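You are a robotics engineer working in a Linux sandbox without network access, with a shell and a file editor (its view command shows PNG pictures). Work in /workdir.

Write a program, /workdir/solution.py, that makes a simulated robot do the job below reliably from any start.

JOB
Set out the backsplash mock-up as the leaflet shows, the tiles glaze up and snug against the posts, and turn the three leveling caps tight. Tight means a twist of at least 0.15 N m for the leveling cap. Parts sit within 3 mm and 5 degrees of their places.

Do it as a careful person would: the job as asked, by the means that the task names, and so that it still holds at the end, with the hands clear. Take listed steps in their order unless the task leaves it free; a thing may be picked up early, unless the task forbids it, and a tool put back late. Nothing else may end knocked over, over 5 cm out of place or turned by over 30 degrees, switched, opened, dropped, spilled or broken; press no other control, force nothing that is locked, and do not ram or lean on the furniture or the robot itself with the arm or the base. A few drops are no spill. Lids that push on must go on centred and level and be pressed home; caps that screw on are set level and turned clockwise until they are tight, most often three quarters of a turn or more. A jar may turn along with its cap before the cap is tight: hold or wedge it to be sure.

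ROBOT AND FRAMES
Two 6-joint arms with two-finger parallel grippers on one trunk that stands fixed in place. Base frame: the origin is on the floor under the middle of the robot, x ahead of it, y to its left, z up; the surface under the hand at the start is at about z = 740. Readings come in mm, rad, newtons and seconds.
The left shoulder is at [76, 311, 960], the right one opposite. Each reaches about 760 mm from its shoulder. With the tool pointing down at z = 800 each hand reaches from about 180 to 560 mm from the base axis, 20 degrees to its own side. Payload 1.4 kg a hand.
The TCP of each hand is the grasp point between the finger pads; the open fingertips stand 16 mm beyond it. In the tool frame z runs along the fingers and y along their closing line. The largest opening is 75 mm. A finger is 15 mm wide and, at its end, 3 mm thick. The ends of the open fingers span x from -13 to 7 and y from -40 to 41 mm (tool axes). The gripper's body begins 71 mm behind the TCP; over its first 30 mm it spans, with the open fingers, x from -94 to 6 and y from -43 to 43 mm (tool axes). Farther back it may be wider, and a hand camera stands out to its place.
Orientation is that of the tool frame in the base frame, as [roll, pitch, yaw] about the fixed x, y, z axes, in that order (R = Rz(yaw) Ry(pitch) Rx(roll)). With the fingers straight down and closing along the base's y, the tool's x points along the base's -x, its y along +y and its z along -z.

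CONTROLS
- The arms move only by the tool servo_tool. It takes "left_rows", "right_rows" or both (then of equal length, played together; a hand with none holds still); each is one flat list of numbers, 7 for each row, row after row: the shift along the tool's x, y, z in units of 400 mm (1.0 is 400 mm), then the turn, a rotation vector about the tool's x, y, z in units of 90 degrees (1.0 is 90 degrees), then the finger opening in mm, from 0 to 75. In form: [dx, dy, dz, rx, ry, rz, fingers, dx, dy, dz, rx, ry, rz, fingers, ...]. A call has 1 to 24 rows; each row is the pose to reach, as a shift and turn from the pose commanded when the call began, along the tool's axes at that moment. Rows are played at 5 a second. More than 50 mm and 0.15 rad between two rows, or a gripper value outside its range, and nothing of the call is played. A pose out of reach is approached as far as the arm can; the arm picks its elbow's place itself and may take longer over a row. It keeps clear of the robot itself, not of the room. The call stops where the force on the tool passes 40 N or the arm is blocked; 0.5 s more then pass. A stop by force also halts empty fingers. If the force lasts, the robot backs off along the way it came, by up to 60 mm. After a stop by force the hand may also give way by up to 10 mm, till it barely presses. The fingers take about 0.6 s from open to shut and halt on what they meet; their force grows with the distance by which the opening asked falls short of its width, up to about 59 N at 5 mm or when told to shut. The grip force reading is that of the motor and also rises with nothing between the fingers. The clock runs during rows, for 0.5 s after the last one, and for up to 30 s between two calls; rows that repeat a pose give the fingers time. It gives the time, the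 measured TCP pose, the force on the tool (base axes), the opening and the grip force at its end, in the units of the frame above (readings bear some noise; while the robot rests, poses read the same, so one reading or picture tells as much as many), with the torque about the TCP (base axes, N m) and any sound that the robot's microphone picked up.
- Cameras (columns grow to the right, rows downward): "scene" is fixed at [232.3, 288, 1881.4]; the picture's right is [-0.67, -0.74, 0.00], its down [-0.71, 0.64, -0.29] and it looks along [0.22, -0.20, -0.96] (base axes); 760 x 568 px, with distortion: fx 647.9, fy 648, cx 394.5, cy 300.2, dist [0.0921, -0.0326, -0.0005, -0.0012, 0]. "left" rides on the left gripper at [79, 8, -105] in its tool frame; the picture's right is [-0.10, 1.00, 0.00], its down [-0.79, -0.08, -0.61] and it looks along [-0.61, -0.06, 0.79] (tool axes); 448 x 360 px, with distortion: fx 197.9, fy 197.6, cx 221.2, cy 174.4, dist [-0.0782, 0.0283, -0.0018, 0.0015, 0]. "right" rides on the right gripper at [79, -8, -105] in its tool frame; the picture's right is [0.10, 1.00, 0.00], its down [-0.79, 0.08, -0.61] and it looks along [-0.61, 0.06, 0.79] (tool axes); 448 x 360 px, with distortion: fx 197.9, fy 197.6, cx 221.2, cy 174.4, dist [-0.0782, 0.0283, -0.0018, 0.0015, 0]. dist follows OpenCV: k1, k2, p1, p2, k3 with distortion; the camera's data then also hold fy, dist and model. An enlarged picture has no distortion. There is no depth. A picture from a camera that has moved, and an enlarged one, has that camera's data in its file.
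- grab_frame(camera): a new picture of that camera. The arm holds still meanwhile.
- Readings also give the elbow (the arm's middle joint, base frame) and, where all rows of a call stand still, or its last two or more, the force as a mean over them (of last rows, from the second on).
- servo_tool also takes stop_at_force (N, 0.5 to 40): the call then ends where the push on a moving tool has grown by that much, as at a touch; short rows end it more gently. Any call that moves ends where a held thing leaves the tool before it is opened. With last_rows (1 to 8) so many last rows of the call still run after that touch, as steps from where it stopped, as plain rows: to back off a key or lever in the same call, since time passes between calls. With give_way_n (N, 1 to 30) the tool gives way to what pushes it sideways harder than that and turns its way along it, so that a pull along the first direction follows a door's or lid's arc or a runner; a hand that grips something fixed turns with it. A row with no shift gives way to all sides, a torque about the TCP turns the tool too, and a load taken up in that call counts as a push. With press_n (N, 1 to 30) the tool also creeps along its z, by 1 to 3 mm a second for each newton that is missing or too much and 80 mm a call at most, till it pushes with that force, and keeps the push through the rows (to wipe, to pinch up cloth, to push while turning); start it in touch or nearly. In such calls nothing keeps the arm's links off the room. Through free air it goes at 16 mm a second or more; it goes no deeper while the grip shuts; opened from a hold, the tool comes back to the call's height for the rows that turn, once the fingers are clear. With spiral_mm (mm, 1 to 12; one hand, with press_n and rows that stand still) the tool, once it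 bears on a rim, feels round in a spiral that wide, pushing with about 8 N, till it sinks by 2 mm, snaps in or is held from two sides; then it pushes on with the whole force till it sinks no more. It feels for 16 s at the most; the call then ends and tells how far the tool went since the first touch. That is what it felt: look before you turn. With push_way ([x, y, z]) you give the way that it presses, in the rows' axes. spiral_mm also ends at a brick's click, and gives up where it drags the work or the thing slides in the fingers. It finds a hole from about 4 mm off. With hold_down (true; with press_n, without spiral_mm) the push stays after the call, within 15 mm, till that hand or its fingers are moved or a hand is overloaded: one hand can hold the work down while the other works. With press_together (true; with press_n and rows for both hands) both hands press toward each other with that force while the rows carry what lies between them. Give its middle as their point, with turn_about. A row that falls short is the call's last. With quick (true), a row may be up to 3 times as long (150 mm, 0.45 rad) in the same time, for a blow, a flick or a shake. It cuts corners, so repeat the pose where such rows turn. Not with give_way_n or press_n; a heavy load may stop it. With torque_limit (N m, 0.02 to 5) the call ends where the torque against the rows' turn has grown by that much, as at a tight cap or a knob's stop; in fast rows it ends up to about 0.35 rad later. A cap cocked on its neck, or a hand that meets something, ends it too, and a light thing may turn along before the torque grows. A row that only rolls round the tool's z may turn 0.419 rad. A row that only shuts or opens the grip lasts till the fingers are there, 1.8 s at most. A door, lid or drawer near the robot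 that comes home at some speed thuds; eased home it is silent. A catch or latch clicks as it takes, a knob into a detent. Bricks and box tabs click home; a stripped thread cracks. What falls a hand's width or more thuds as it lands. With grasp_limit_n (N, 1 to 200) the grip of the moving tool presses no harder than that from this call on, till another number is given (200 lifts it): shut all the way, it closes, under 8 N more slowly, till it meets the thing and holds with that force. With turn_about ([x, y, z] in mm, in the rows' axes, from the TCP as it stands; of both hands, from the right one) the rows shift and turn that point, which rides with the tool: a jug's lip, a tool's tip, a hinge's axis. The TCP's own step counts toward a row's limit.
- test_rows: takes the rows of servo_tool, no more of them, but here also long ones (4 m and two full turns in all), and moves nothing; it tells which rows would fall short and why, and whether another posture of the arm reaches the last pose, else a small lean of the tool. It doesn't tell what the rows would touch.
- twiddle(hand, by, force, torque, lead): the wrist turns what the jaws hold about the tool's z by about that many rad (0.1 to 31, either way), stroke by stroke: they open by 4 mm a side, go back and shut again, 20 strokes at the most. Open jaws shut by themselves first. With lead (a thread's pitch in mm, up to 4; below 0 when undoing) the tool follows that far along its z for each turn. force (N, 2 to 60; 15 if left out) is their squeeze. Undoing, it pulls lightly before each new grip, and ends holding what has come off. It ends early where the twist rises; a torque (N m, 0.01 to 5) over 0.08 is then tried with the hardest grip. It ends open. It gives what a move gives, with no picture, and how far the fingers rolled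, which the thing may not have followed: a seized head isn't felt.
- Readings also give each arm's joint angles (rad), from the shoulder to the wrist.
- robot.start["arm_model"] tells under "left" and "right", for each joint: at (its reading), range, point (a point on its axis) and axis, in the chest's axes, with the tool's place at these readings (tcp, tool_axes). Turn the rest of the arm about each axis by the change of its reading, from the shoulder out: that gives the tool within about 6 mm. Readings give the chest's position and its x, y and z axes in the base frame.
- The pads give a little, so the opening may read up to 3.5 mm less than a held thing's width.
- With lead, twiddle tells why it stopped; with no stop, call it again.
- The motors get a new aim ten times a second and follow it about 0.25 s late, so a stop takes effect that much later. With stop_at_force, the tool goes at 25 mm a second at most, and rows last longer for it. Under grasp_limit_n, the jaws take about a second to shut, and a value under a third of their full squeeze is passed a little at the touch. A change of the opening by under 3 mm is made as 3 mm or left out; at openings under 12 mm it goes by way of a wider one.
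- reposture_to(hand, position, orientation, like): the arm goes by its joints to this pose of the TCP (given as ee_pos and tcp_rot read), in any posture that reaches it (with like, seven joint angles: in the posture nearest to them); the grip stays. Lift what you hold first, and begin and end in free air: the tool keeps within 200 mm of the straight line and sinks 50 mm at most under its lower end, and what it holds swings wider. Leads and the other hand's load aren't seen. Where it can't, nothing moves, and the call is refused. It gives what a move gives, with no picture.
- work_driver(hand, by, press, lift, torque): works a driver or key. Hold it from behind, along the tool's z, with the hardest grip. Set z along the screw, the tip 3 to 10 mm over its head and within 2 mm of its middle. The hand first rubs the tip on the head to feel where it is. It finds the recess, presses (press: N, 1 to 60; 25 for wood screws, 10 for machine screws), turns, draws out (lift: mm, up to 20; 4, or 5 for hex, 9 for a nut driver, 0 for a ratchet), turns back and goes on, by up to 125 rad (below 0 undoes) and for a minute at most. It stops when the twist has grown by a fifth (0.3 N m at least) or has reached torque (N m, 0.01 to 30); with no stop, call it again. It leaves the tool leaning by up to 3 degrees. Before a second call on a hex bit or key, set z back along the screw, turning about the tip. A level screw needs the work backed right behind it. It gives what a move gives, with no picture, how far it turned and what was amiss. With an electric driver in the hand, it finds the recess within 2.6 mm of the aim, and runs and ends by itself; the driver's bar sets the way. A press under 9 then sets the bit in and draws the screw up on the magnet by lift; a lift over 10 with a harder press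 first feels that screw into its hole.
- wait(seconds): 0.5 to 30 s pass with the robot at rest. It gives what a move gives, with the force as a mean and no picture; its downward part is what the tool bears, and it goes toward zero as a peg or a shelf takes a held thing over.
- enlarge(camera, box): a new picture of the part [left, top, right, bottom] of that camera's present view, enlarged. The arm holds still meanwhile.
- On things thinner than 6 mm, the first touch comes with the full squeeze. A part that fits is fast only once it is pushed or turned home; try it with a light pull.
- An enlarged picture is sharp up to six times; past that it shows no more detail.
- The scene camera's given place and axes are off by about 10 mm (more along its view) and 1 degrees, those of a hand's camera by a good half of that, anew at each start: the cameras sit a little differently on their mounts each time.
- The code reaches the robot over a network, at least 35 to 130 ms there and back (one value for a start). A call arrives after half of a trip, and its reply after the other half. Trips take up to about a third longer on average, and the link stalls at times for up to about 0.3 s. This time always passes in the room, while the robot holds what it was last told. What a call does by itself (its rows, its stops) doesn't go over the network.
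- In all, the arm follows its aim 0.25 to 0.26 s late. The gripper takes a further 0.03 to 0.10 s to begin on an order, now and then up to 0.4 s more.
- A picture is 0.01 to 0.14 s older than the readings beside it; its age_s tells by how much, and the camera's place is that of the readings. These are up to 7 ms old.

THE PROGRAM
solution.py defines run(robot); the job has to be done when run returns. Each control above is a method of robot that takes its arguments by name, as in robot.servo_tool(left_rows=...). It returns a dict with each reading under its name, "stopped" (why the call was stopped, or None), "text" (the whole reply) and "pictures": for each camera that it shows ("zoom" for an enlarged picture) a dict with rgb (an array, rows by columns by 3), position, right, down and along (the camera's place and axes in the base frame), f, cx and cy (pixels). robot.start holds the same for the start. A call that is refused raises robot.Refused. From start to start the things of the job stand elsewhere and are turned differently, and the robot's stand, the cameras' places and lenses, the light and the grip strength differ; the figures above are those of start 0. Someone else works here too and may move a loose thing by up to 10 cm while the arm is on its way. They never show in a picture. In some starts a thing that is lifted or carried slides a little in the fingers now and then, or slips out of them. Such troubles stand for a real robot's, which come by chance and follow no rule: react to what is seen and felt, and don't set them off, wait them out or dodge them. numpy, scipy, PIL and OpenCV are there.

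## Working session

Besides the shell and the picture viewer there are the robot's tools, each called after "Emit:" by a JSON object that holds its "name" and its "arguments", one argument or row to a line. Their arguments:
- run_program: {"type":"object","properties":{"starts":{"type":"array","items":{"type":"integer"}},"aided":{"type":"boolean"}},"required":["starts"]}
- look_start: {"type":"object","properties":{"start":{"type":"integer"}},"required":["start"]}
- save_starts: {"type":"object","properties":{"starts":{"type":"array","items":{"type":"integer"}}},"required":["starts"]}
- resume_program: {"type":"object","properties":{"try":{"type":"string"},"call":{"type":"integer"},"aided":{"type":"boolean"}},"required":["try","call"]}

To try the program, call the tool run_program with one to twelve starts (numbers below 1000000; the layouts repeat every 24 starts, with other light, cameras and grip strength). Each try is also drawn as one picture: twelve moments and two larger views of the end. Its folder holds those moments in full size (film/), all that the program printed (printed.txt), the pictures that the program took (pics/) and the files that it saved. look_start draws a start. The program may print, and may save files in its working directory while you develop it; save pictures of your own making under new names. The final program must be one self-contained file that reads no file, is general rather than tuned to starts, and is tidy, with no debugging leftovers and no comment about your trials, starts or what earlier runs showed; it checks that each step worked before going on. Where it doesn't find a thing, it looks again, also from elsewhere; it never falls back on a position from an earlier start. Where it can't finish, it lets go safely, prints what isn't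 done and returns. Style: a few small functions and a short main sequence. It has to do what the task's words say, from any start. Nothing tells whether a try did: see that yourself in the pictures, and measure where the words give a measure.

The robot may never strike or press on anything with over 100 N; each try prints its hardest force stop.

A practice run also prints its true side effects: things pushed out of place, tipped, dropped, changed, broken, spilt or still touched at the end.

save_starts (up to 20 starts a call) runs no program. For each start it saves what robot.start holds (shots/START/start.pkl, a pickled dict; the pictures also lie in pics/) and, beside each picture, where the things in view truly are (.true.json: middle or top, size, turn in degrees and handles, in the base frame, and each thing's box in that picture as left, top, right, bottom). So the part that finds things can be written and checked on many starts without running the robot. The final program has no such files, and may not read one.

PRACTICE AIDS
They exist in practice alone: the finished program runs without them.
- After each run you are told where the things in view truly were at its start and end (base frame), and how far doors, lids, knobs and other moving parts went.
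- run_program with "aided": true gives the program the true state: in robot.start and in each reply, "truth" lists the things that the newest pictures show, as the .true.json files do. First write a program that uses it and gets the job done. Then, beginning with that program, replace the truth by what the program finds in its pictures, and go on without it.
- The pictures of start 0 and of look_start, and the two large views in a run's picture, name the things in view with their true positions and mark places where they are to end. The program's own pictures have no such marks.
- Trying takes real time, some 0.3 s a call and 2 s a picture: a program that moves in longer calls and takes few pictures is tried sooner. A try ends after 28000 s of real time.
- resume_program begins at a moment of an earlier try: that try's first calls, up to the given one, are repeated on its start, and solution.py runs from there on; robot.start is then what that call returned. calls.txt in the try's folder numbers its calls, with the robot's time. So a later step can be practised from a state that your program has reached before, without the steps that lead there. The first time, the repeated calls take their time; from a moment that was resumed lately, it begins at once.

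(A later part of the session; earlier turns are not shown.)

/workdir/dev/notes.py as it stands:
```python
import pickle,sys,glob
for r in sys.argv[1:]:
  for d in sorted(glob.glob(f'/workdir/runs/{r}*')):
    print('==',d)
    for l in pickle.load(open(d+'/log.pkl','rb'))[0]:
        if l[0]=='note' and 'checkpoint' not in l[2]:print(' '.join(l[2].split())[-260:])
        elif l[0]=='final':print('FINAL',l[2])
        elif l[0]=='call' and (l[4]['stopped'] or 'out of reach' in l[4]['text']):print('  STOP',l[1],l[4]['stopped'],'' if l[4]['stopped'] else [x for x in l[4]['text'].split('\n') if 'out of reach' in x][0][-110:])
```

Emit:
{"name": "run_program", "arguments": {
  "starts": [12,13,14,15,16,17]
}}

```text
start 12: the program ran to its end; ended at 2136 s after 1012 calls; force stops 0; side effects: none; picture: runs/038_start12/film.png
truly, at the start (base frame, mm): tile mock-up board middle [474.0, 14.0, 769.0], turned -87.0 degrees; cream half tile middle [586.0, -438.0, 745.0], turned 69.0 degrees; teal subway tile middle [345.0, 411.0, 745.0], turned 41.0 degrees; teal subway tile middle [599.0, 470.0, 745.0], turned 124.0 degrees; cream half tile middle [512.0, -343.0, 745.0], turned -36.0 degrees; teal subway tile middle [625.0, 281.0, 745.0], turned -17.0 degrees; cream subway tile middle [525.0, 283.0, 745.0], turned -92.0 degrees; teal subway tile middle [268.0, 534.0, 745.0], turned -168.0 degrees; joint spacer middle [678.0, -329.0, 752.0], turned -107.0 degrees; joint spacer middle [497.0, -428.0, 752.0], turned -114.0 degrees; edge trim middle [612.0, -12.0, 745.0], turned -82.0 degrees; leveling cap middle [294.0, -173.0, 757.0], turned 1.0 degrees; leveling cap middle [391.0, -247.0, 757.0], turned 149.0 degrees; leveling cap middle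 [410.0, -483.0, 757.0], turned -117.0 degrees
truly, at the end (base frame, mm): tile mock-up board middle [473.0, 14.0, 769.0], turned -87.0 degrees; cream half tile middle [507.0, -115.0, 769.0], turned 92.0 degrees; teal subway tile middle [498.0, 67.0, 769.0], turned -87.0 degrees; teal subway tile middle [452.0, -91.0, 769.0], turned 93.0 degrees; cream half tile middle [494.0, 145.0, 769.0], turned 93.0 degrees; teal subway tile middle [503.0, -36.0, 769.0], turned -86.0 degrees; cream subway tile middle [446.0, 13.0, 769.0], turned 93.0 degrees; teal subway tile middle [441.0, 118.0, 769.0], turned 93.0 degrees; joint spacer middle [441.0, 65.0, 778.0], turned -84.0 degrees; joint spacer middle [446.0, -39.0, 778.0], turned -87.0 degrees; edge trim middle [413.0, 12.0, 769.0], turned -87.0 degrees; leveling cap middle [468.0, 118.0, 791.0], turned 5.0 degrees; leveling cap middle [478.0, -90.0, 791.0], turned 2.0 degrees; leveling cap middle [473.0, 14.0, 791.0], turned 62.0 degrees
calls 1011 t 2136.2

start 13: the program ran to its end; ended at 1768 s after 841 calls; force stops 0; side effects: none; picture: runs/038_start13/film.png
truly, at the start (base frame, mm): tile mock-up board middle [470.0, 24.0, 769.0], turned -93.0 degrees; cream half tile middle [626.0, -229.0, 745.0], turned -116.0 degrees; teal subway tile middle [272.0, 217.0, 745.0], turned 51.0 degrees; teal subway tile middle [505.0, 559.0, 745.0], turned -6.0 degrees; cream half tile middle [463.0, -370.0, 745.0], turned -65.0 degrees; teal subway tile middle [590.0, 302.0, 745.0], turned 142.0 degrees; cream subway tile middle [418.0, 304.0, 745.0], turned 78.0 degrees; teal subway tile middle [311.0, 414.0, 745.0], turned -80.0 degrees; joint spacer middle [475.0, -307.0, 752.0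], turned 37.0 degrees; joint spacer middle [550.0, -351.0, 752.0], turned 53.0 degrees; edge trim middle [614.0, 61.0, 745.0], turned -99.0 degrees; leveling cap middle [317.0, -108.0, 757.0], turned -64.0 degrees; leveling cap middle [257.0, -234.0, 757.0], turned 118.0 degrees; leveling cap middle [416.0, -213.0, 757.0], turned -132.0 degrees
truly, at the end (base frame, mm): tile mock-up board middle [469.0, 24.0, 769.0], turned -93.0 degrees; cream half tile middle [490.0, -107.0, 769.0], turned -93.0 degrees; teal subway tile middle [437.0, -78.0, 769.0], turned -93.0 degrees; teal subway tile middle [493.0, -29.0, 769.0], turned -93.0 degrees; cream half tile middle [502.0, 153.0, 769.0], turned -92.0 degrees; teal subway tile middle [499.0, 75.0, 769.0], turned 88.0 degrees; cream subway tile middle [442.0, 25.0, 769.0], turned -92.0 degrees; teal subway tile middle [447.0, 130.0, 769.0], turned 88.0 degrees; joint spacer middle [437.0, -26.0, 778.0], turned 88.0 degrees; joint spacer middle [440.0, 77.0, 778.0], turned 88.0 degrees; edge trim middle [409.0, 27.0, 769.0], turned -93.0 degrees; leveling cap middle [474.0, 128.0, 791.0], turned 2.0 degrees; leveling cap middle [464.0, -80.0, 791.0], turned 20.0 degrees; leveling cap middle [469.0, 24.0, 791.0], turned -174.0 degrees
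calls 840 t 1768.0

start 14: the program ran to its end; ended at 894 s after 454 calls; force stops 0; side effects: none; picture: runs/038_start14/film.png
truly, at the start (base frame, mm): tile mock-up board middle [505.0, -83.0, 769.0], turned -83.0 degrees; cream half tile middle [680.0, -501.0, 745.0], turned -96.0 degrees; teal subway tile middle [288.0, 185.0, 745.0], turned -80.0 degrees; teal subway tile middle [688.0, 365.0, 745.0], turned -35.0 degrees; cream half tile middle [474.0, -464.0, 745.0], turned -4.0 degrees; teal subway tile middle [734.0, 201.0, 745.0], turned -22.0 degrees; cream subway tile middle [463.0, 188.0, 745.0], turned -113.0 degrees; teal subway tile middle [547.0, 354.0, 745.0], turned -63.0 degrees; joint spacer middle [654.0, -47.0, 752.0], turned 134.0 degrees; joint spacer middle [530.0, -567.0, 752.0], turned -25.0 degrees; edge trim middle [363.0, -186.0, 745.0], turned -91.0 degrees; leveling cap middle [297.0, -179.0, 757.0], turned 178.0 degrees; leveling cap middle [450.0, -398.0, 757.0], turned 172.0 degrees; leveling cap middle [391.0, -511.0, 757.0], turned -170.0 degrees
truly, at the end (base frame, mm): tile mock-up board middle [505.0, -83.0, 769.0], turned -83.0 degrees; cream half tile middle [547.0, -209.0, 769.0], turned -83.0 degrees; teal subway tile middle [539.0, -131.0, 769.0], turned -83.0 degrees; teal subway tile middle [465.0, 17.0, 769.0], turned -83.0 degrees; cream half tile middle [516.0, 49.0, 769.0], turned 98.0 degrees; teal subway tile middle [489.0, -190.0, 769.0], turned -84.0 degrees; cream subway tile middle [478.0, -87.0, 769.0], turned 97.0 degrees; teal subway tile middle [525.0, -28.0, 769.0], turned -83.0 degrees; joint spacer middle [654.0, -47.0, 752.0], turned 134.0 degrees; joint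 spacer middle [530.0, -567.0, 752.0], turned -25.0 degrees; edge trim middle [363.0, -186.0, 745.0], turned -91.0 degrees; leveling cap middle [297.0, -179.0, 757.0], turned 178.0 degrees; leveling cap middle [450.0, -398.0, 757.0], turned 172.0 degrees; leveling cap middle [391.0, -511.0, 757.0], turned -170.0 degrees
Stopped: the teal tile at (105, -27) on the board is not in place.  Not done: the teal tile at (105, -27) on the board; the spacer at (-52, -30) on the board; the spacer at (52, -30) on the board; the trim at (0, -60) on the board; the cap at (0, 0) on the board; the cap at (-104, 0) on the board; the cap at (104, 0) on the board.
calls 453 t 894.2

start 15: the program ran to its end; ended at 1825 s after 848 calls; force stops 0; side effects: none; picture: runs/038_start15/film.png
truly, at the start (base frame, mm): tile mock-up board middle [481.0, -113.0, 769.0], turned -90.0 degrees; cream half tile middle [627.0, -487.0, 745.0], turned -56.0 degrees; teal subway tile middle [335.0, 170.0, 745.0], turned -118.0 degrees; teal subway tile middle [590.0, 339.0, 745.0], turned 102.0 degrees; cream half tile middle [518.0, -481.0, 745.0], turned -126.0 degrees; teal subway tile middle [613.0, 193.0, 745.0], turned 38.0 degrees; cream subway tile middle [488.0, 183.0, 745.0], turned -67.0 degrees; teal subway tile middle [433.0, 322.0, 745.0], turned -54.0 degrees; joint spacer middle [255.0, -414.0, 752.0], turned 78.0 degrees; joint spacer middle [609.0, -126.0, 752.0], turned -99.0 degrees; edge trim middle [674.0, -69.0, 745.0], turned -100.0 degrees; leveling cap middle [380.0, -385.0, 757.0], turned -44.0 degrees; leveling cap middle [357.0, -514.0, 757.0], turned 34.0 degrees; leveling cap middle [431.0, -590.0, 757.0], turned -114.0 degrees
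truly, at the end (base frame, mm): tile mock-up board middle [481.0, -114.0, 769.0], turned -90.0 degrees; cream half tile middle [508.0, -244.0, 769.0], turned 90.0 degrees; teal subway tile middle [508.0, -62.0, 769.0], turned -90.0 degrees; teal subway tile middle [454.0, -219.0, 769.0], turned -90.0 degrees; cream half tile middle [507.0, 17.0, 769.0], turned -89.0 degrees; teal subway tile middle [454.0, -10.0, 769.0], turned -90.0 degrees; cream subway tile middle [454.0, -114.0, 769.0], turned -90.0 degrees; teal subway tile middle [508.0, -166.0, 769.0], turned -90.0 degrees; joint spacer middle [450.0, -62.0, 778.0], turned -91.0 degrees; joint spacer middle [452.0, -166.0, 778.0], turned -90.0 degrees; edge trim middle [421.0, -113.0, 769.0], turned -90.0 degrees; leveling cap middle [481.0, -10.0, 791.0], turned 100.0 degrees; leveling cap middle [481.0, -218.0, 791.0], turned 149.0 degrees; leveling cap middle [481.0, -114.0, 791.0], turned -141.0 degrees
calls 847 t 1824.7

start 16: the program ran to its end; ended at 942 s after 478 calls; force stops 31, the hardest at 40 N; side effects: none; picture: runs/038_start16/film.png
truly, at the start (base frame, mm): tile mock-up board middle [495.0, 32.0, 769.0], turned -89.0 degrees; cream half tile middle [665.0, -378.0, 745.0], turned -25.0 degrees; teal subway tile middle [363.0, 225.0, 745.0], turned -85.0 degrees; teal subway tile middle [553.0, 445.0, 745.0], turned -30.0 degrees; cream half tile middle [561.0, -455.0, 745.0], turned -28.0 degrees; teal subway tile middle [760.0, 302.0, 745.0], turned 11.0 degrees; cream subway tile middle [547.0, 325.0, 745.0], turned -76.0 degrees; teal subway tile middle [263.0, 280.0, 745.0], turned 118.0 degrees; joint spacer middle [727.0, -214.0, 752.0], turned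 142.0 degrees; joint spacer middle [703.0, -272.0, 752.0], turned -140.0 degrees; edge trim middle [622.0, 74.0, 745.0], turned -94.0 degrees; leveling cap middle [320.0, -127.0, 757.0], turned 96.0 degrees; leveling cap middle [561.0, -323.0, 757.0], turned -160.0 degrees; leveling cap middle [427.0, -375.0, 757.0], turned -12.0 degrees
truly, at the end (base frame, mm): tile mock-up board middle [495.0, 33.0, 769.0], turned -89.0 degrees; cream half tile middle [524.0, -97.0, 769.0], turned 91.0 degrees; teal subway tile middle [523.0, -19.0, 769.0], turned -90.0 degrees; teal subway tile middle [522.0, 85.0, 769.0], turned -88.0 degrees; cream half tile middle [520.0, 163.0, 769.0], turned 91.0 degrees; teal subway tile middle [470.0, -73.0, 769.0], turned -89.0 degrees; cream subway tile middle [468.0, 32.0, 769.0], turned 90.0 degrees; teal subway tile middle [467.0, 137.0, 769.0], turned 91.0 degrees; joint spacer middle [707.0, -194.0, 749.0], turned -38.0 degrees; joint spacer middle [464.0, -21.0, 778.0], turned -89.0 degrees; edge trim middle [622.0, 74.0, 745.0], turned -94.0 degrees; leveling cap middle [320.0, -127.0, 757.0], turned 96.0 degrees; leveling cap middle [561.0, -323.0, 757.0], turned -160.0 degrees; leveling cap middle [427.0, -375.0, 757.0], turned -12.0 degrees
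Stopped: the spacer at (-52, -30) on the board is not in place.  Not done: the spacer at (-52, -30) on the board; the trim at (0, -60) on the board; the cap at (0, 0) on the board; the cap at (-104, 0) on the board; the cap at (104, 0) on the board.
calls 477 t 941.7

start 17: the program ran to its end; ended at 1968 s after 912 calls; force stops 0; side effects: none; picture: runs/038_start17/film.png
truly, at the start (base frame, mm): tile mock-up board middle [454.0, -109.0, 769.0], turned -89.0 degrees; cream half tile middle [577.0, -556.0, 745.0], turned 28.0 degrees; teal subway tile middle [241.0, 54.0, 745.0], turned -141.0 degrees; teal subway tile middle [595.0, 333.0, 745.0], turned -153.0 degrees; cream half tile middle [406.0, -571.0, 745.0], turned -114.0 degrees; teal subway tile middle [651.0, 86.0, 745.0], turned 145.0 degrees; cream subway tile middle [463.0, 160.0, 745.0], turned -54.0 degrees; teal subway tile middle [318.0, 262.0, 745.0], turned -139.0 degrees; joint spacer middle [326.0, -267.0, 752.0], turned -101.0 degrees; joint spacer middle [338.0, -189.0, 752.0], turned 53.0 degrees; edge trim middle [653.0, -196.0, 745.0], turned -86.0 degrees; leveling cap middle [263.0, -252.0, 757.0], turned 129.0 degrees; leveling cap middle [426.0, -389.0, 757.0], turned 70.0 degrees; leveling cap middle [475.0, -531.0, 757.0], turned -13.0 degrees
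truly, at the end (base frame, mm): tile mock-up board middle [453.0, -110.0, 769.0], turned -89.0 degrees; cream half tile middle [482.0, -239.0, 769.0], turned 91.0 degrees; teal subway tile middle [425.0, -5.0, 769.0], turned -89.0 degrees; teal subway tile middle [480.0, -57.0, 769.0], turned 91.0 degrees; cream half tile middle [479.0, 21.0, 769.0], turned 91.0 degrees; teal subway tile middle [428.0, -215.0, 769.0], turned 91.0 degrees; cream subway tile middle [427.0, -110.0, 769.0], turned -89.0 degrees; teal subway tile middle [481.0, -161.0, 769.0], turned -89.0 degrees; joint spacer middle [426.0, -163.0, 778.0], turned -89.0 degrees; joint spacer middle [423.0, -58.0, 778.0], turned 91.0 degrees; edge trim middle [394.0, -110.0, 769.0], turned 91.0 degrees; leveling cap middle [455.0, -214.0, 791.0], turned -140.0 degrees; leveling cap middle [452.0, -6.0, 791.0], turned 158.0 degrees; leveling cap middle [453.0, -110.0, 791.0], turned 99.0 degrees
calls 911 t 1967.9
```

```bash
cd /workdir/dev; cat sm.sh nt.sh; W=200 ./nt.sh 038_start14 | tail -45
```

```text
#!/bin/bash
# summary: troubles, stops, final state
python3 /workdir/dev/notes.py "$@" | grep -E "==|TROUBLE|FINAL|look_again|Error|righting|examine .* False|STOP.*(force|block|left the)" | sed 's/; the commanded.*//' | uniq -f2 | cut -c1-${W:-270}
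#!/bin/bash
# short notes: hides the routine lines
python3 /workdir/dev/notes.py "$@" | grep -vE "pick (teal|cream|cap|trim|spacer).* c [01]\.[0-9]* lean [0-9]* w" | cut -c1-${W:-330}
== /workdir/runs/038_start14
[70 t127] boletetetetecrhahahatrspspcacacabl
[72 t137] examine teal tile True [722.4 215.2] vs exp [-6.5 -0.6 -0.9]
[103 t192] inspect teal tile [-52. 27.] [-1.1 1.4 -0.1 1. ] true-me None
[118 t219] drag teal tile l to [515.6 -19.1] got [509.4 -18.4]
[121 t223] inspect teal tile [-52. 27.] [-1. 0.3 -0. -0.1] true-me None
[137 t262] held [0.76, 0.76] [ 0. 0. 0. 0. -0. 0.]
[151 t288] inspect teal tile [52. 27.] [ 0.4 0.4 0.3 -0. ] true-me None
[160 t323] examine half tile True [504.7 65. ] vs exp [31.3 33. 7.4]
[162 t332] TROUBLE the half tile is not where it was
[174 t367] examine half tile False [504.7 65. ] vs exp [0. 0. 0.]
[196 t412] look_again []
[208 t438] pick half tile r c 2.09 lean 35 w 49.30 exp 50 [-0.6 0. -0.1 0. -0.2 0. ]
[227 t475] inspect half tile [-130. 27.] [-2.4 1.6 0.1 -0. ] true-me None
[237 t494] drag half tile l to [508. 58.4] got [502.1 55.6]
[240 t499] inspect half tile [-130. 27.] [-0.8 -0.4 0.1 0.5] true-me None
[250 t525] pick half tile r c 3.09 lean 50 stage w 47.20 exp 48 [ 0.6 -0. -0.5 0. -0.1 0. ]
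[265 t555] pick half tile r c 0.34 lean 0 w 49.00 exp 50 [-1.6 0. -1.1 0. -0.4 0. ]
[284 t588] inspect half tile [130. 27.] [-0.2 -0.3 0.2 0.5] true-me None
[310 t645] inspect cream tile [ 0. -27.] [ 1.2 -19.9 -0.1 0.2] true-me None
[320 t660] push [0 1] [('r', 59)]
[323 t664] inspect cream tile [ 0. -27.] [ 2. -0.1 -0. 0.6] true-me None
[332 t676] push [-1. 0.] [('r', 19)]
[335 t678] inspect cream tile [ 0. -27.] [ 0.1 -0.3 0. 0.3] true-me None
[354 t716] inspect teal tile [-105. -27.] [ -5. -18.7 -0.2 -0.3] true-me None
[361 t727] push [0 1] [('l', 61)]
[367 t735] inspect teal tile [-105. -27.] [-5.9 -0.2 0.2 1.4] true-me None
[377 t752] push [0 1] [('l', 25)]
[380 t756] inspect teal tile [-105. -27.] [-6.3 0.5 -0.1 0.7] true-me None
[388 t769] push [1. 0.] [('l', 32)]
[391 t772] inspect teal tile [-105. -27.] [-0.5 0.2 -0.1 0.3] true-me None
[399 t790] held [0.93] [-1.5 0.5 -0.9 -0.4 0.1 0. ]
[418 t822] inspect teal tile [105. -27.] [ -0.6 -18.4 0.1 0.1] true-me None
[426 t837] push [0 1] [('r', 56)]
[429 t842] inspect teal tile [105. -27.] [-1. -1.5 -0.1 -0.6] true-me None
[438 t857] drag teal tile r to [ 483.6 -183. ] got [ 479.3 -196.5]
[449 t877] TROUBLE the teal tile is not to be seen in its place
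[451 t880] examine teal tile True [ 482.7 -180.7] vs exp [15.1 -4. 0.4]
[451 t880] TROUBLE the teal tile is out of reach
[451 t880] TROUBLE the teal tile is out of reach
[451 t880] TROUBLE the teal tile is out of reach
[451 t880] TROUBLE the teal tile is out of reach
[451 t880] TROUBLE the teal tile is out of reach
[451 t880] TROUBLE the teal tile is out of reach
[451 t880] TROUBLE the teal tile is out of reach
```

```bash
cd /workdir/dev; W=220 ./nt.sh 038_start16 | tail -32; ls /workdir/runs/038_start16
```

```text
[420 t824] TROUBLE the right arm was stopped on its way
  STOP 421 stopped in row 12 (right hand): the force on the tool passed its limit at 40 N (the readings are from after the stop); the commanded pose is now the measured one 
  STOP 423 stopped in row 10 (right hand): the force on the tool passed its limit at 40 N (the readings are from after the stop); the commanded pose is now the measured one 
  STOP 425 stopped in row 8 (right hand): the force on the tool passed its limit at 40 N (the readings are from after the stop); the commanded pose is now the measured one 
[426 t837] TROUBLE the right arm was stopped on its way
  STOP 427 stopped in row 5 (right hand): the force on the tool passed its limit at 40 N (the readings are from after the stop); the commanded pose is now the measured one 
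  STOP 429 stopped in row 10 (right hand): the force on the tool passed its limit at 40 N (the readings are from after the stop); the commanded pose is now the measured one 
  STOP 431 stopped in row 12 (right hand): the force on the tool passed its limit at 40 N (the readings are from after the stop); the commanded pose is now the measured one 
[432 t850] TROUBLE the right arm was stopped on its way
  STOP 433 stopped in row 12 (right hand): the force on the tool passed its limit at 40 N (the readings are from after the stop); the commanded pose is now the measured one 
  STOP 435 stopped in row 10 (right hand): the force on the tool passed its limit at 40 N (the readings are from after the stop); the commanded pose is now the measured one 
  STOP 437 stopped in row 9 (right hand): the force on the tool passed its limit at 40 N (the readings are from after the stop); the commanded pose is now the measured one 
[438 t863] TROUBLE the right arm was stopped on its way
  STOP 439 stopped in row 5 (right hand): the force on the tool passed its limit at 40 N (the readings are from after the stop); the commanded pose is now the measured one 
  STOP 441 stopped in row 11 (right hand): the force on the tool passed its limit at 40 N (the readings are from after the stop); the commanded pose is now the measured one 
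  STOP 443 stopped in row 14 (right hand): the force on the tool passed its limit at 40 N (the readings are from after the stop); the commanded pose is now the measured one 
[444 t876] TROUBLE the right arm was stopped on its way
  STOP 445 stopped in row 10 (right hand): the force on the tool passed its limit at 40 N (the readings are from after the stop); the commanded pose is now the measured one 
  STOP 450 stopped in row 13 (right hand): the force on the tool passed its limit at 40 N (the readings are from after the stop); the commanded pose is now the measured one 
  STOP 452 stopped in row 4 (right hand): the force on the tool passed its limit at 40 N (the readings are from after the stop); the commanded pose is now the measured one 
  STOP 454 stopped in row 4 (right hand): the force on the tool passed its limit at 40 N (the readings are from after the stop); the commanded pose is now the measured one 
  STOP 456 stopped in row 5 (right hand): the force on the tool passed its limit at 40 N (the readings are from after the stop); the commanded pose is now the measured one 
  STOP 458 stopped in row 4 (right hand): the force on the tool passed its limit at 40 N (the readings are from after the stop); the commanded pose is now the measured one 
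  STOP 460 stopped in row 4 (right hand): the force on the tool passed its limit at 40 N (the readings are from after the stop); the commanded pose is now the measured one 
  STOP 462 stopped in row 4 (right hand): the force on the tool passed its limit at 40 N (the readings are from after the stop); the commanded pose is now the measured one 
  STOP 464 stopped in row 4 (right hand): the force on the tool passed its limit at 40 N (the readings are from after the stop); the commanded pose is now the measured one 
  STOP 466 stopped in row 4 (right hand): the force on the tool passed its limit at 40 N (the readings are from after the stop); the commanded pose is now the measured one 
[467 t918] TROUBLE the right hand does not come to rest where it should
  STOP 468 stopped in row 9 (right hand): the force on the tool passed its limit at 40 N (the readings are from after the stop); the commanded pose is now the measured one 
  STOP 470 stopped in row 7 (right hand): the force on the tool passed its limit at 40 N (the readings are from after the stop); the commanded pose is now the measured one 
  STOP 472 stopped in row 8 (right hand): the force on the tool passed its limit at 40 N (the readings are from after the stop); the commanded pose is now the measured one 
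[473 t930] TROUBLE the right arm was stopped on its way
calls.txt
film
film.png
log.pkl
pics
printed.txt
solution.py
```

```bash
cd /workdir/dev; W=170 ./nt.sh 038_start16 | sed 's/(right hand): the force.*//' | sed -n '1,200p' | awk '/^\[3[0-9][0-9] |STOP 3|^\[4[01]|STOP 4[01]/' | head -50; cat traj.py
```

```text
[312 t605] inspect teal tile [-105. -27.] [ -3.1 -20.5 -0.3 0.2] true-me None
[321 t619] push [0 1] [('l', 64)]
[324 t624] inspect teal tile [-105. -27.] [-4.1 0. -0.2 0.4] true-me None
[331 t635] push [1. 0.] [('l', 25)]
[334 t638] inspect teal tile [-105. -27.] [-0.4 0.5 -0.2 -0.2] true-me None
[344 t660] pick teal tile l c 2.80 lean 45 w 49.00 [3.8 0. 1.4 0. 0.4 0. ]
[348 t670] held [0.94] [ 1.8 0. -0.6 0.2 0.2 -0.1]
[360 t693] inspect teal tile [105. -27.] [ 0.3 -20.6 -0.1 0.1] true-me None
[369 t708] push [0 1] [('r', 61)]
[372 t711] inspect teal tile [105. -27.] [ 0.8 0.1 -0.1 0. ] true-me None
[386 t750] find_joint [49.2 55.6]
[391 t757] lower_into 4.28 [ 54. -34.4 5.8] [-1.7 0.3 0.2]
[397 t766] inspect cream tile [ 0. -27.] [ 0.2 -0.3 -0.1 -1.1] true-me None
[402 t778] inspect teal tile [-105. -27.] [-0.4 0.5 -0.1 -0.2] true-me None
[405 t782] inspect spacer [ 52. -30.] [ 1.3 -1.2 0.2 -0.1] true-me None
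  STOP 409 stopped in row 13 
  STOP 411 stopped in row 14 
  STOP 413 stopped in row 10 
[414 t811] TROUBLE the right arm was stopped on its way
  STOP 415 stopped in row 7 
  STOP 417 stopped in row 9 
  STOP 419 stopped in row 9 
from lib import *
d=glob.glob(f'/workdir/runs/{sys.argv[1]}')[0];L,CK=pickle.load(open(d+'/log.pkl','rb'));a0,a1=map(int,sys.argv[2:4])
s=pickle.load(open('/workdir/shots/0/start.pkl','rb'));arms=[Arm(Fake(s),x) for x in('left','right')];B=shift(z=740);side=0
A={l[1]:l for l in L if l[0]=='aim'}
for l in L:
    if l[0]=='call' and l[1] in A:side=int(A[l[1]][2]=='right')
    if l[0]=='view':side=int(l[2]['side']=='right');arms[side].errors=l[2]['errors']
    if l[0]=='fit' and l[2]=='board' and l[3]>.78:B=l[6]
    if a0<=l[1]<=a1:
        if l[0]=='call':
            a=arms[side];a.read(l[4]);T=inv(B)@a.true_pose(a.q);r=l[4]
            print(l[1],l[3] or '',round(r['time']),a.side[0],'tcp',T[:3,3].round(1),'z',T[:3,2],'e',((A[l[1]][3]-A[l[1]][4])/DEG).round(1) if l[1] in A else '','F',(B[:3,:3].T@r[a.side+'_contact_force']).round(1),'w',a.width,'q',a.q,(r['stopped'] or '')[:70])
        if l[0]=='fit':print('   fit',l[2],round(l[3],2),(to_step(inv(l[5])@l[6])*[1,1,1,57,57,57]).round(1),(inv(B)@l[6])[:3,3].round(1))
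        if l[0]=='note':print('  ',l[2][:150])
```

```bash
cd /workdir/dev; cat src/30_arm*
```

```text
# ---------------------------------------------------------------- the arms

LINKS = [shift(), shift(x=20), shift(z=264), shift(245, 0, 60), shift(x=74), shift()]
AXES = (Z, Y, Y, Y, Z, X)
FLANGE = shift(166.2, 0, -44) @ turn(Y, 90 * DEG)
LOWEST = np.array([-2.4, -0.5, -1.15, -1.49, -1.49, -2.01])
HIGHEST = np.array([2.4, 1.9, 1.35, 1.49, 1.49, 2.01])
STIFF_ELBOW = -0.7
FRICTION = np.array([0.27, 0.47, 0.58, 0.47, 0.48, 0.48]) * DEG
FRICTION_PER_LOAD = np.array([0, 0.052, 0, 0, 0, 0]) * DEG
PAYLOAD_SHARE = np.array([0, 0.2, 0.2, 1, 1, 1])
NIMBLENESS = np.array([0, 0, 0, 0.6, 2, 2]) * DEG
PLAY = 0.125 * DEG
STIFFNESS = np.array([80, 80, 80, 10, 10, 10])
MASSES = [(1, 1.0, (0, 0, 132)), (2, 1.0, (122, 0, 30)), (3, 0.5, (74, 0, 0)), (5, 1.0, (56, 0, -4))]

# An arm's errors: joint offsets, sag per N m, backlash, the stand's pose and the camera's mount.
OFFSET, SAG, BACKLASH, STAND, MOUNT = (slice(i, i + 6) for i in range(0, 30, 6))
USUAL_ERRORS = np.concatenate([np.zeros(6), np.array([0, 0.05, 0.1, 0.5, 0.5, 0.3]) * DEG,
                               np.array([0.15, 0.03, 0, 0, 0.1, 0.055]) * DEG, np.zeros(12)])
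ERROR_SPREAD = np.concatenate([np.array([2, 1, 1, 3, 2, 3]) * DEG, np.array([1e-3, 0.1, 0.15, 0.4, 0.4, 0.3]) * DEG,
                               np.array([0.06, 0.03, 0.03, 0.04, 0.06, 0.05]) * DEG,
                               [3, 3, 3, DEG, DEG, 0.01 * DEG], [7, 7, 7, 0.7 * DEG, 0.7 * DEG, 0.7 * DEG]])


def link_poses(q):
    poses = [np.eye(4)]
    for i, (link, axis) in enumerate(zip(LINKS, AXES)):
        poses.append(poses[-1] @ link @ turn(axis, q[..., i]))
    return poses[1:]


def gravity_torques(q):
    links = link_poses(q)
    torques = np.zeros(q.shape)
    for link, mass, centre in MASSES:
        for i in range(link + 1):
            lever = carry(links[link], [centre])[..., 0, :] - links[i][..., :3, 3]
            torques[..., i] += (np.cross(lever, (0, 0, -9.81e-3 * mass)) * links[i][..., :3, AXES[i]]).sum(-1)
    return torques


def jacobian(q, point=(0, 0, 12)):
    """For each joint, how fast a point of the tool frame shifts and the tool turns."""
    links = np.array(link_poses(q))
    axes = links[range(6), :3, AXES]
    return np.hstack([np.cross(axes, carry(links[-1] @ FLANGE, [point]) - links[:, :3, 3]), axes])


def count_rows(path):
    """How many rows the steps between joint positions take at full pace."""
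    poses = link_poses(path)[-1] @ FLANGE
    steps = to_step(inv(poses[:-1]) @ poses[1:])
    return np.maximum(norm(steps[:, :3], axis=1) / 30, norm(steps[:, 3:], axis=1) / 0.095)


def senses(sense, path):
    """Where each joint stands within its backlash, from -1 to 1, after each step of a path."""
    found = []
    for step in np.diff(path, axis=0):
        sense = np.clip(sense + step / PLAY, -1, 1)
        found.append(sense)
    return np.array(found)


def joints_for(pose):
    """Inverse kinematics in the arm's own frame; a pose out of reach gives a straight elbow."""
    wrist = pose @ inv(FLANGE)
    swing = np.arctan2(wrist[..., 1, 3], wrist[..., 0, 3])
    wrist = turn(Z, -swing) @ wrist
    pitch = np.arctan2(-wrist[..., 2, 0], wrist[..., 0, 0])
    out, up = wrist[..., 0, 3] - 20 - 74 * np.cos(pitch), wrist[..., 2, 3] + 74 * np.sin(pitch)
    upper, fore = 264, np.hypot(245, 60)
    bend = np.arccos(np.clip((out ** 2 + up ** 2 - upper ** 2 - fore ** 2) / (2 * upper * fore), -1, 1))
    shoulder = np.arctan2(out, up) - np.arctan2(fore * np.sin(bend), upper + fore * np.cos(bend))
    elbow = bend - np.arctan2(245, 60)
    return np.stack([swing, shoulder, elbow, pitch - shoulder - elbow, np.arcsin(wrist[..., 1, 0].clip(-1, 1)),
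                     np.arctan2(-wrist[..., 1, 2], wrist[..., 1, 1])], -1)


def slack(q):
    """How far the joints are from their limits."""
    return np.minimum(q - LOWEST, HIGHEST - q).min(-1)


def body_gap(tools):
    """How far the hand stays from the robot's own stand."""
    points = carry(tools, HAND_CORNERS)
    return np.max([points[..., 0] - 175, np.abs(points[..., 1]) - 540, points[..., 2] - 1020], 0).min(-1)


class Arm:
    """One arm: its readings, the model of its errors, and its moves."""

    def __init__(self, robot, side):
        self.robot, self.side = robot, side
        self.outward = 1 if side == 'left' else -1
        self.base = shift(60, 300 * self.outward, 960)
        self.lens = turn(Z, 5.6 * DEG * self.outward) @ shift(79.6, 0, -105) @ turn(Z, 90 * DEG) @ turn(X, -37.75 * DEG)
        self.parked = np.array([0.9 * self.outward, -0.2, 0.23, 1.3, 0, 0])
        self.errors = USUAL_ERRORS.copy()
        self.sense = np.zeros(6)
        self.opening = 75.0
        self.held = self.grasp = self.q = None
        self.read(robot.start)
        self.aim = self.q

    def read(self, reply):
        pose = shift(*reply[self.side + '_ee_pos'])
        pose[:3, :3] = Rotation.from_euler('xyz', reply[self.side + '_tcp_rot']).as_matrix()
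        q = joints_for(inv(self.base) @ pose)
        self.q, self.sense = q, senses(self.sense, [q if self.q is None else self.q, q])[0]
        self.width = reply[self.side + '_width']
        self.reply = reply

    def true_pose(self, q, sense=0.0, errors=None):
        """Where the tool really is when the joints read q and last moved in the given sense."""
        errors = self.errors if errors is None else errors
        bent = q + errors[..., OFFSET] + errors[..., SAG] * gravity_torques(q) - errors[..., BACKLASH] * sense
        return self.base @ to_pose(errors[..., STAND]) @ link_poses(bent)[-1] @ FLANGE

    @property
    def pose(self):
        return self.true_pose(self.q, self.sense)

    @property
    def is_parked(self):
        return np.abs(self.q - self.parked).max() < 0.1

    @property
    def camera(self):
        """The camera's true pose in the tool frame."""
        return self.lens @ to_pose(self.errors[MOUNT])

    def joints(self, pose):
        """The readings, backlash aside, at which the tool is truly at `pose`."""
        bent = joints_for(inv(self.base @ to_pose(self.errors[STAND])) @ pose)
        return bent - self.errors[OFFSET] - self.errors[SAG] * gravity_torques(bent)

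    def play(self, aims, opening=None, **options):
        """Sends joint aims as rows; tells whether they were played to the end."""
        self.opening = self.opening if opening is None else opening
        aims = np.vstack([self.aim, np.clip(aims, LOWEST - 0.03, HIGHEST + 0.03)])
        aims = np.vstack([np.linspace(start, end, int(rows / 1.5) + 2)[1:] for start, end, rows in zip(aims, aims[1:], count_rows(aims))])
        for first in range(0, len(aims), 24):
            poses = link_poses(np.vstack([self.aim, aims[first:first + 24]]))[-1] @ FLANGE
            steps = to_step(inv(poses[0]) @ poses[1:]) / np.repeat([400, np.pi / 2], 3)
            rows = np.column_stack([steps, np.full(len(steps), self.opening)])
            self.read(self.robot.servo_tool(**{self.side + '_rows': rows.ravel().tolist()}, **options))
            done = not self.reply['stopped'] and 'out of reach' not in self.reply['text']
            self.aim = aims[first:first + 24][-1] if done else self.q
            self.check_hold()
            if not done:
                return False
        return True

    def check_hold(self):
        thing = self.held
        if thing and (self.width < NARROWEST[thing.kind] or 'left the tool' in str(self.reply['stopped'])):
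            thing.pose, thing.slot, thing.measured, self.held = flat(self.pose @ self.grasp, TABLE), None, False, None
            raise Trouble('the %s is not in the fingers' % thing.kind)

    def lead(self, q, heading=0, force=(0, 0, 0)):
        """How far the aims must be ahead of the joints to move them, bear the load and exert a force."""
        torques = jacobian(q)[:, :len(force)] @ force
        if self.held:
            torques += PAYLOAD_SHARE * jacobian(q, self.grasp[:3, 3])[:, Z] * WEIGHTS[self.held.kind]
        return heading * (FRICTION + FRICTION_PER_LOAD * np.abs(gravity_torques(q))) + torques / 1000 / STIFFNESS

    def follow(self, path, opening=None, pace=1.0, force=(0, 0, 0), relax=True, **options):
        """Moves through joint positions; tells whether nothing stopped it."""
        sense, backlash = self.sense, self.errors[BACKLASH]
        path = np.vstack([self.q - backlash * sense, path])
        rows = count_rows(path) / pace * (1 + 8 * np.maximum(STIFF_ELBOW - path[1:, 2], 0) * min(pace, 1))
        time = np.append(0, np.cumsum(rows + 1e-9))
        ticks = np.linspace(0, time[-1], int(time[-1]) + 2)
        path = np.column_stack([np.interp(ticks, time, joint) for joint in path.T])
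        headings = senses(0, 1.5 * path)
        path += backlash * np.vstack([sense, senses(sense, 2 * path)])
        aims = [q + self.lead(q, heading, force) for q, heading in zip(path[1:], headings)]
        run_up = np.linspace(self.aim, aims[0], int(count_rows(np.array([self.aim, aims[0]]))[0] / max(pace * 1.3, 0.45)) + 2)
        aims = [*run_up[1:-1], *aims, aims[-1], aims[-1]] + [path[-1] + self.lead(path[-1], 0, force)] * relax
        done = self.play(np.array(aims), opening, **options)
        if path[:, 2].min() < STIFF_ELBOW - 0.15:
            self.read(self.robot.wait(seconds=1.2))
        if done:
            self.sense = senses(sense, path + np.linspace(0, self.q - path[-1], len(path)))[-1]
        return done

    def glide(self, *poses, pace=0.3, **options):
        """Moves the tool along straight lines through the poses."""
        starts = (self.pose,) + poses
        return self.follow(np.vstack([self.joints(straight(*ends)) for ends in zip(starts, poses)]), pace=pace, **options)

    def settle_at(self, pose):
        """Glides down to a pose in free air; if it comes to rest too far off, it rises and allows for that."""
        aim = pose
        for leeway in (1, 1.3, 1.6, 2):
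            self.glide(aim)
            miss = (self.pose - pose)[:3, 3]
            if np.all(np.abs(miss) < leeway * np.array([3.5, 3.5, 1.8])):
                return
            aim = shift(*-0.7 * miss.clip(-6, (6, 6, 3))) @ aim
            self.glide(shift(z=16) @ aim)
        raise Trouble('the %s hand does not come to rest where it should' % self.side)

    def steer(self, pose, within, frame=np.eye(4)):
        """Aims a dip at a pose, within x, y and degrees in a level frame, by short pushes of the wrist joints."""
        extra = np.zeros((2, 6))
        rest = np.clip(self.aim, *(self.q + self.lead(self.q, side) for side in (-0.5, 0.5)))
        for _ in range(10):
            rates = jacobian(self.q, (0, 0, 0))
            weights = np.zeros((3, 6))
            weights[:2, :3] = frame[:3, :2].T @ (np.eye(3) - np.outer(rates[1, :3] / rates[1, Z], UP))
            weights[2, 5] = 1 / DEG
            weights /= np.array(within)[:, None]
            miss = weights @ np.append((pose - self.pose)[:3, 3], to_step(pose @ inv(self.pose))[3:])
            if np.abs(miss).max() < 1:
                return
            rates = weights @ rates.T * NIMBLENESS
            need = NIMBLENESS * np.linalg.solve(rates.T @ rates + np.eye(6), rates.T @ miss)
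            need /= max(1, np.abs(need).max() / (2.5 * DEG))
            need[np.abs(need) < min(0.08 * DEG, 0.5 * np.abs(need).max())] = 0
            heading, goal = np.sign(need), self.q + need
            side = (np.int32(heading > 0), range(6))
            rest = np.where(heading, goal + self.lead(goal), rest)
            push = rest + self.lead(goal, heading) - self.lead(goal) + heading * extra[side]
            self.play(np.array([push, push, rest]))
            extra[side] += np.clip(0.8 * heading * (goal - self.q), -0.2 * DEG, 0.25 * DEG)

    def dip(self, height):
        """Lowers the tool to a height, or till it bears on something, by the shoulder alone, which keeps it best on its course."""
        shoulder = np.eye(6)[1]
        start = self.aim + shoulder * (self.q + self.lead(self.q, 1) - self.aim)
        for share in (0.6, 1, 1.4):
            depth = share * (self.pose[Z, 3] - height)
            if depth > 0.7 * share:
                end = start + shoulder * depth / -jacobian(self.q)[1, Z]
                self.play(np.vstack([np.linspace(start, end, int(depth / 2) + 2), end]))
                start = self.aim
        self.play(np.array([self.aim + shoulder * (self.q + self.lead(self.q) - self.aim)]))

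    def grip(self, opening, **options):
        self.play(self.aim[None], opening, **options)
```

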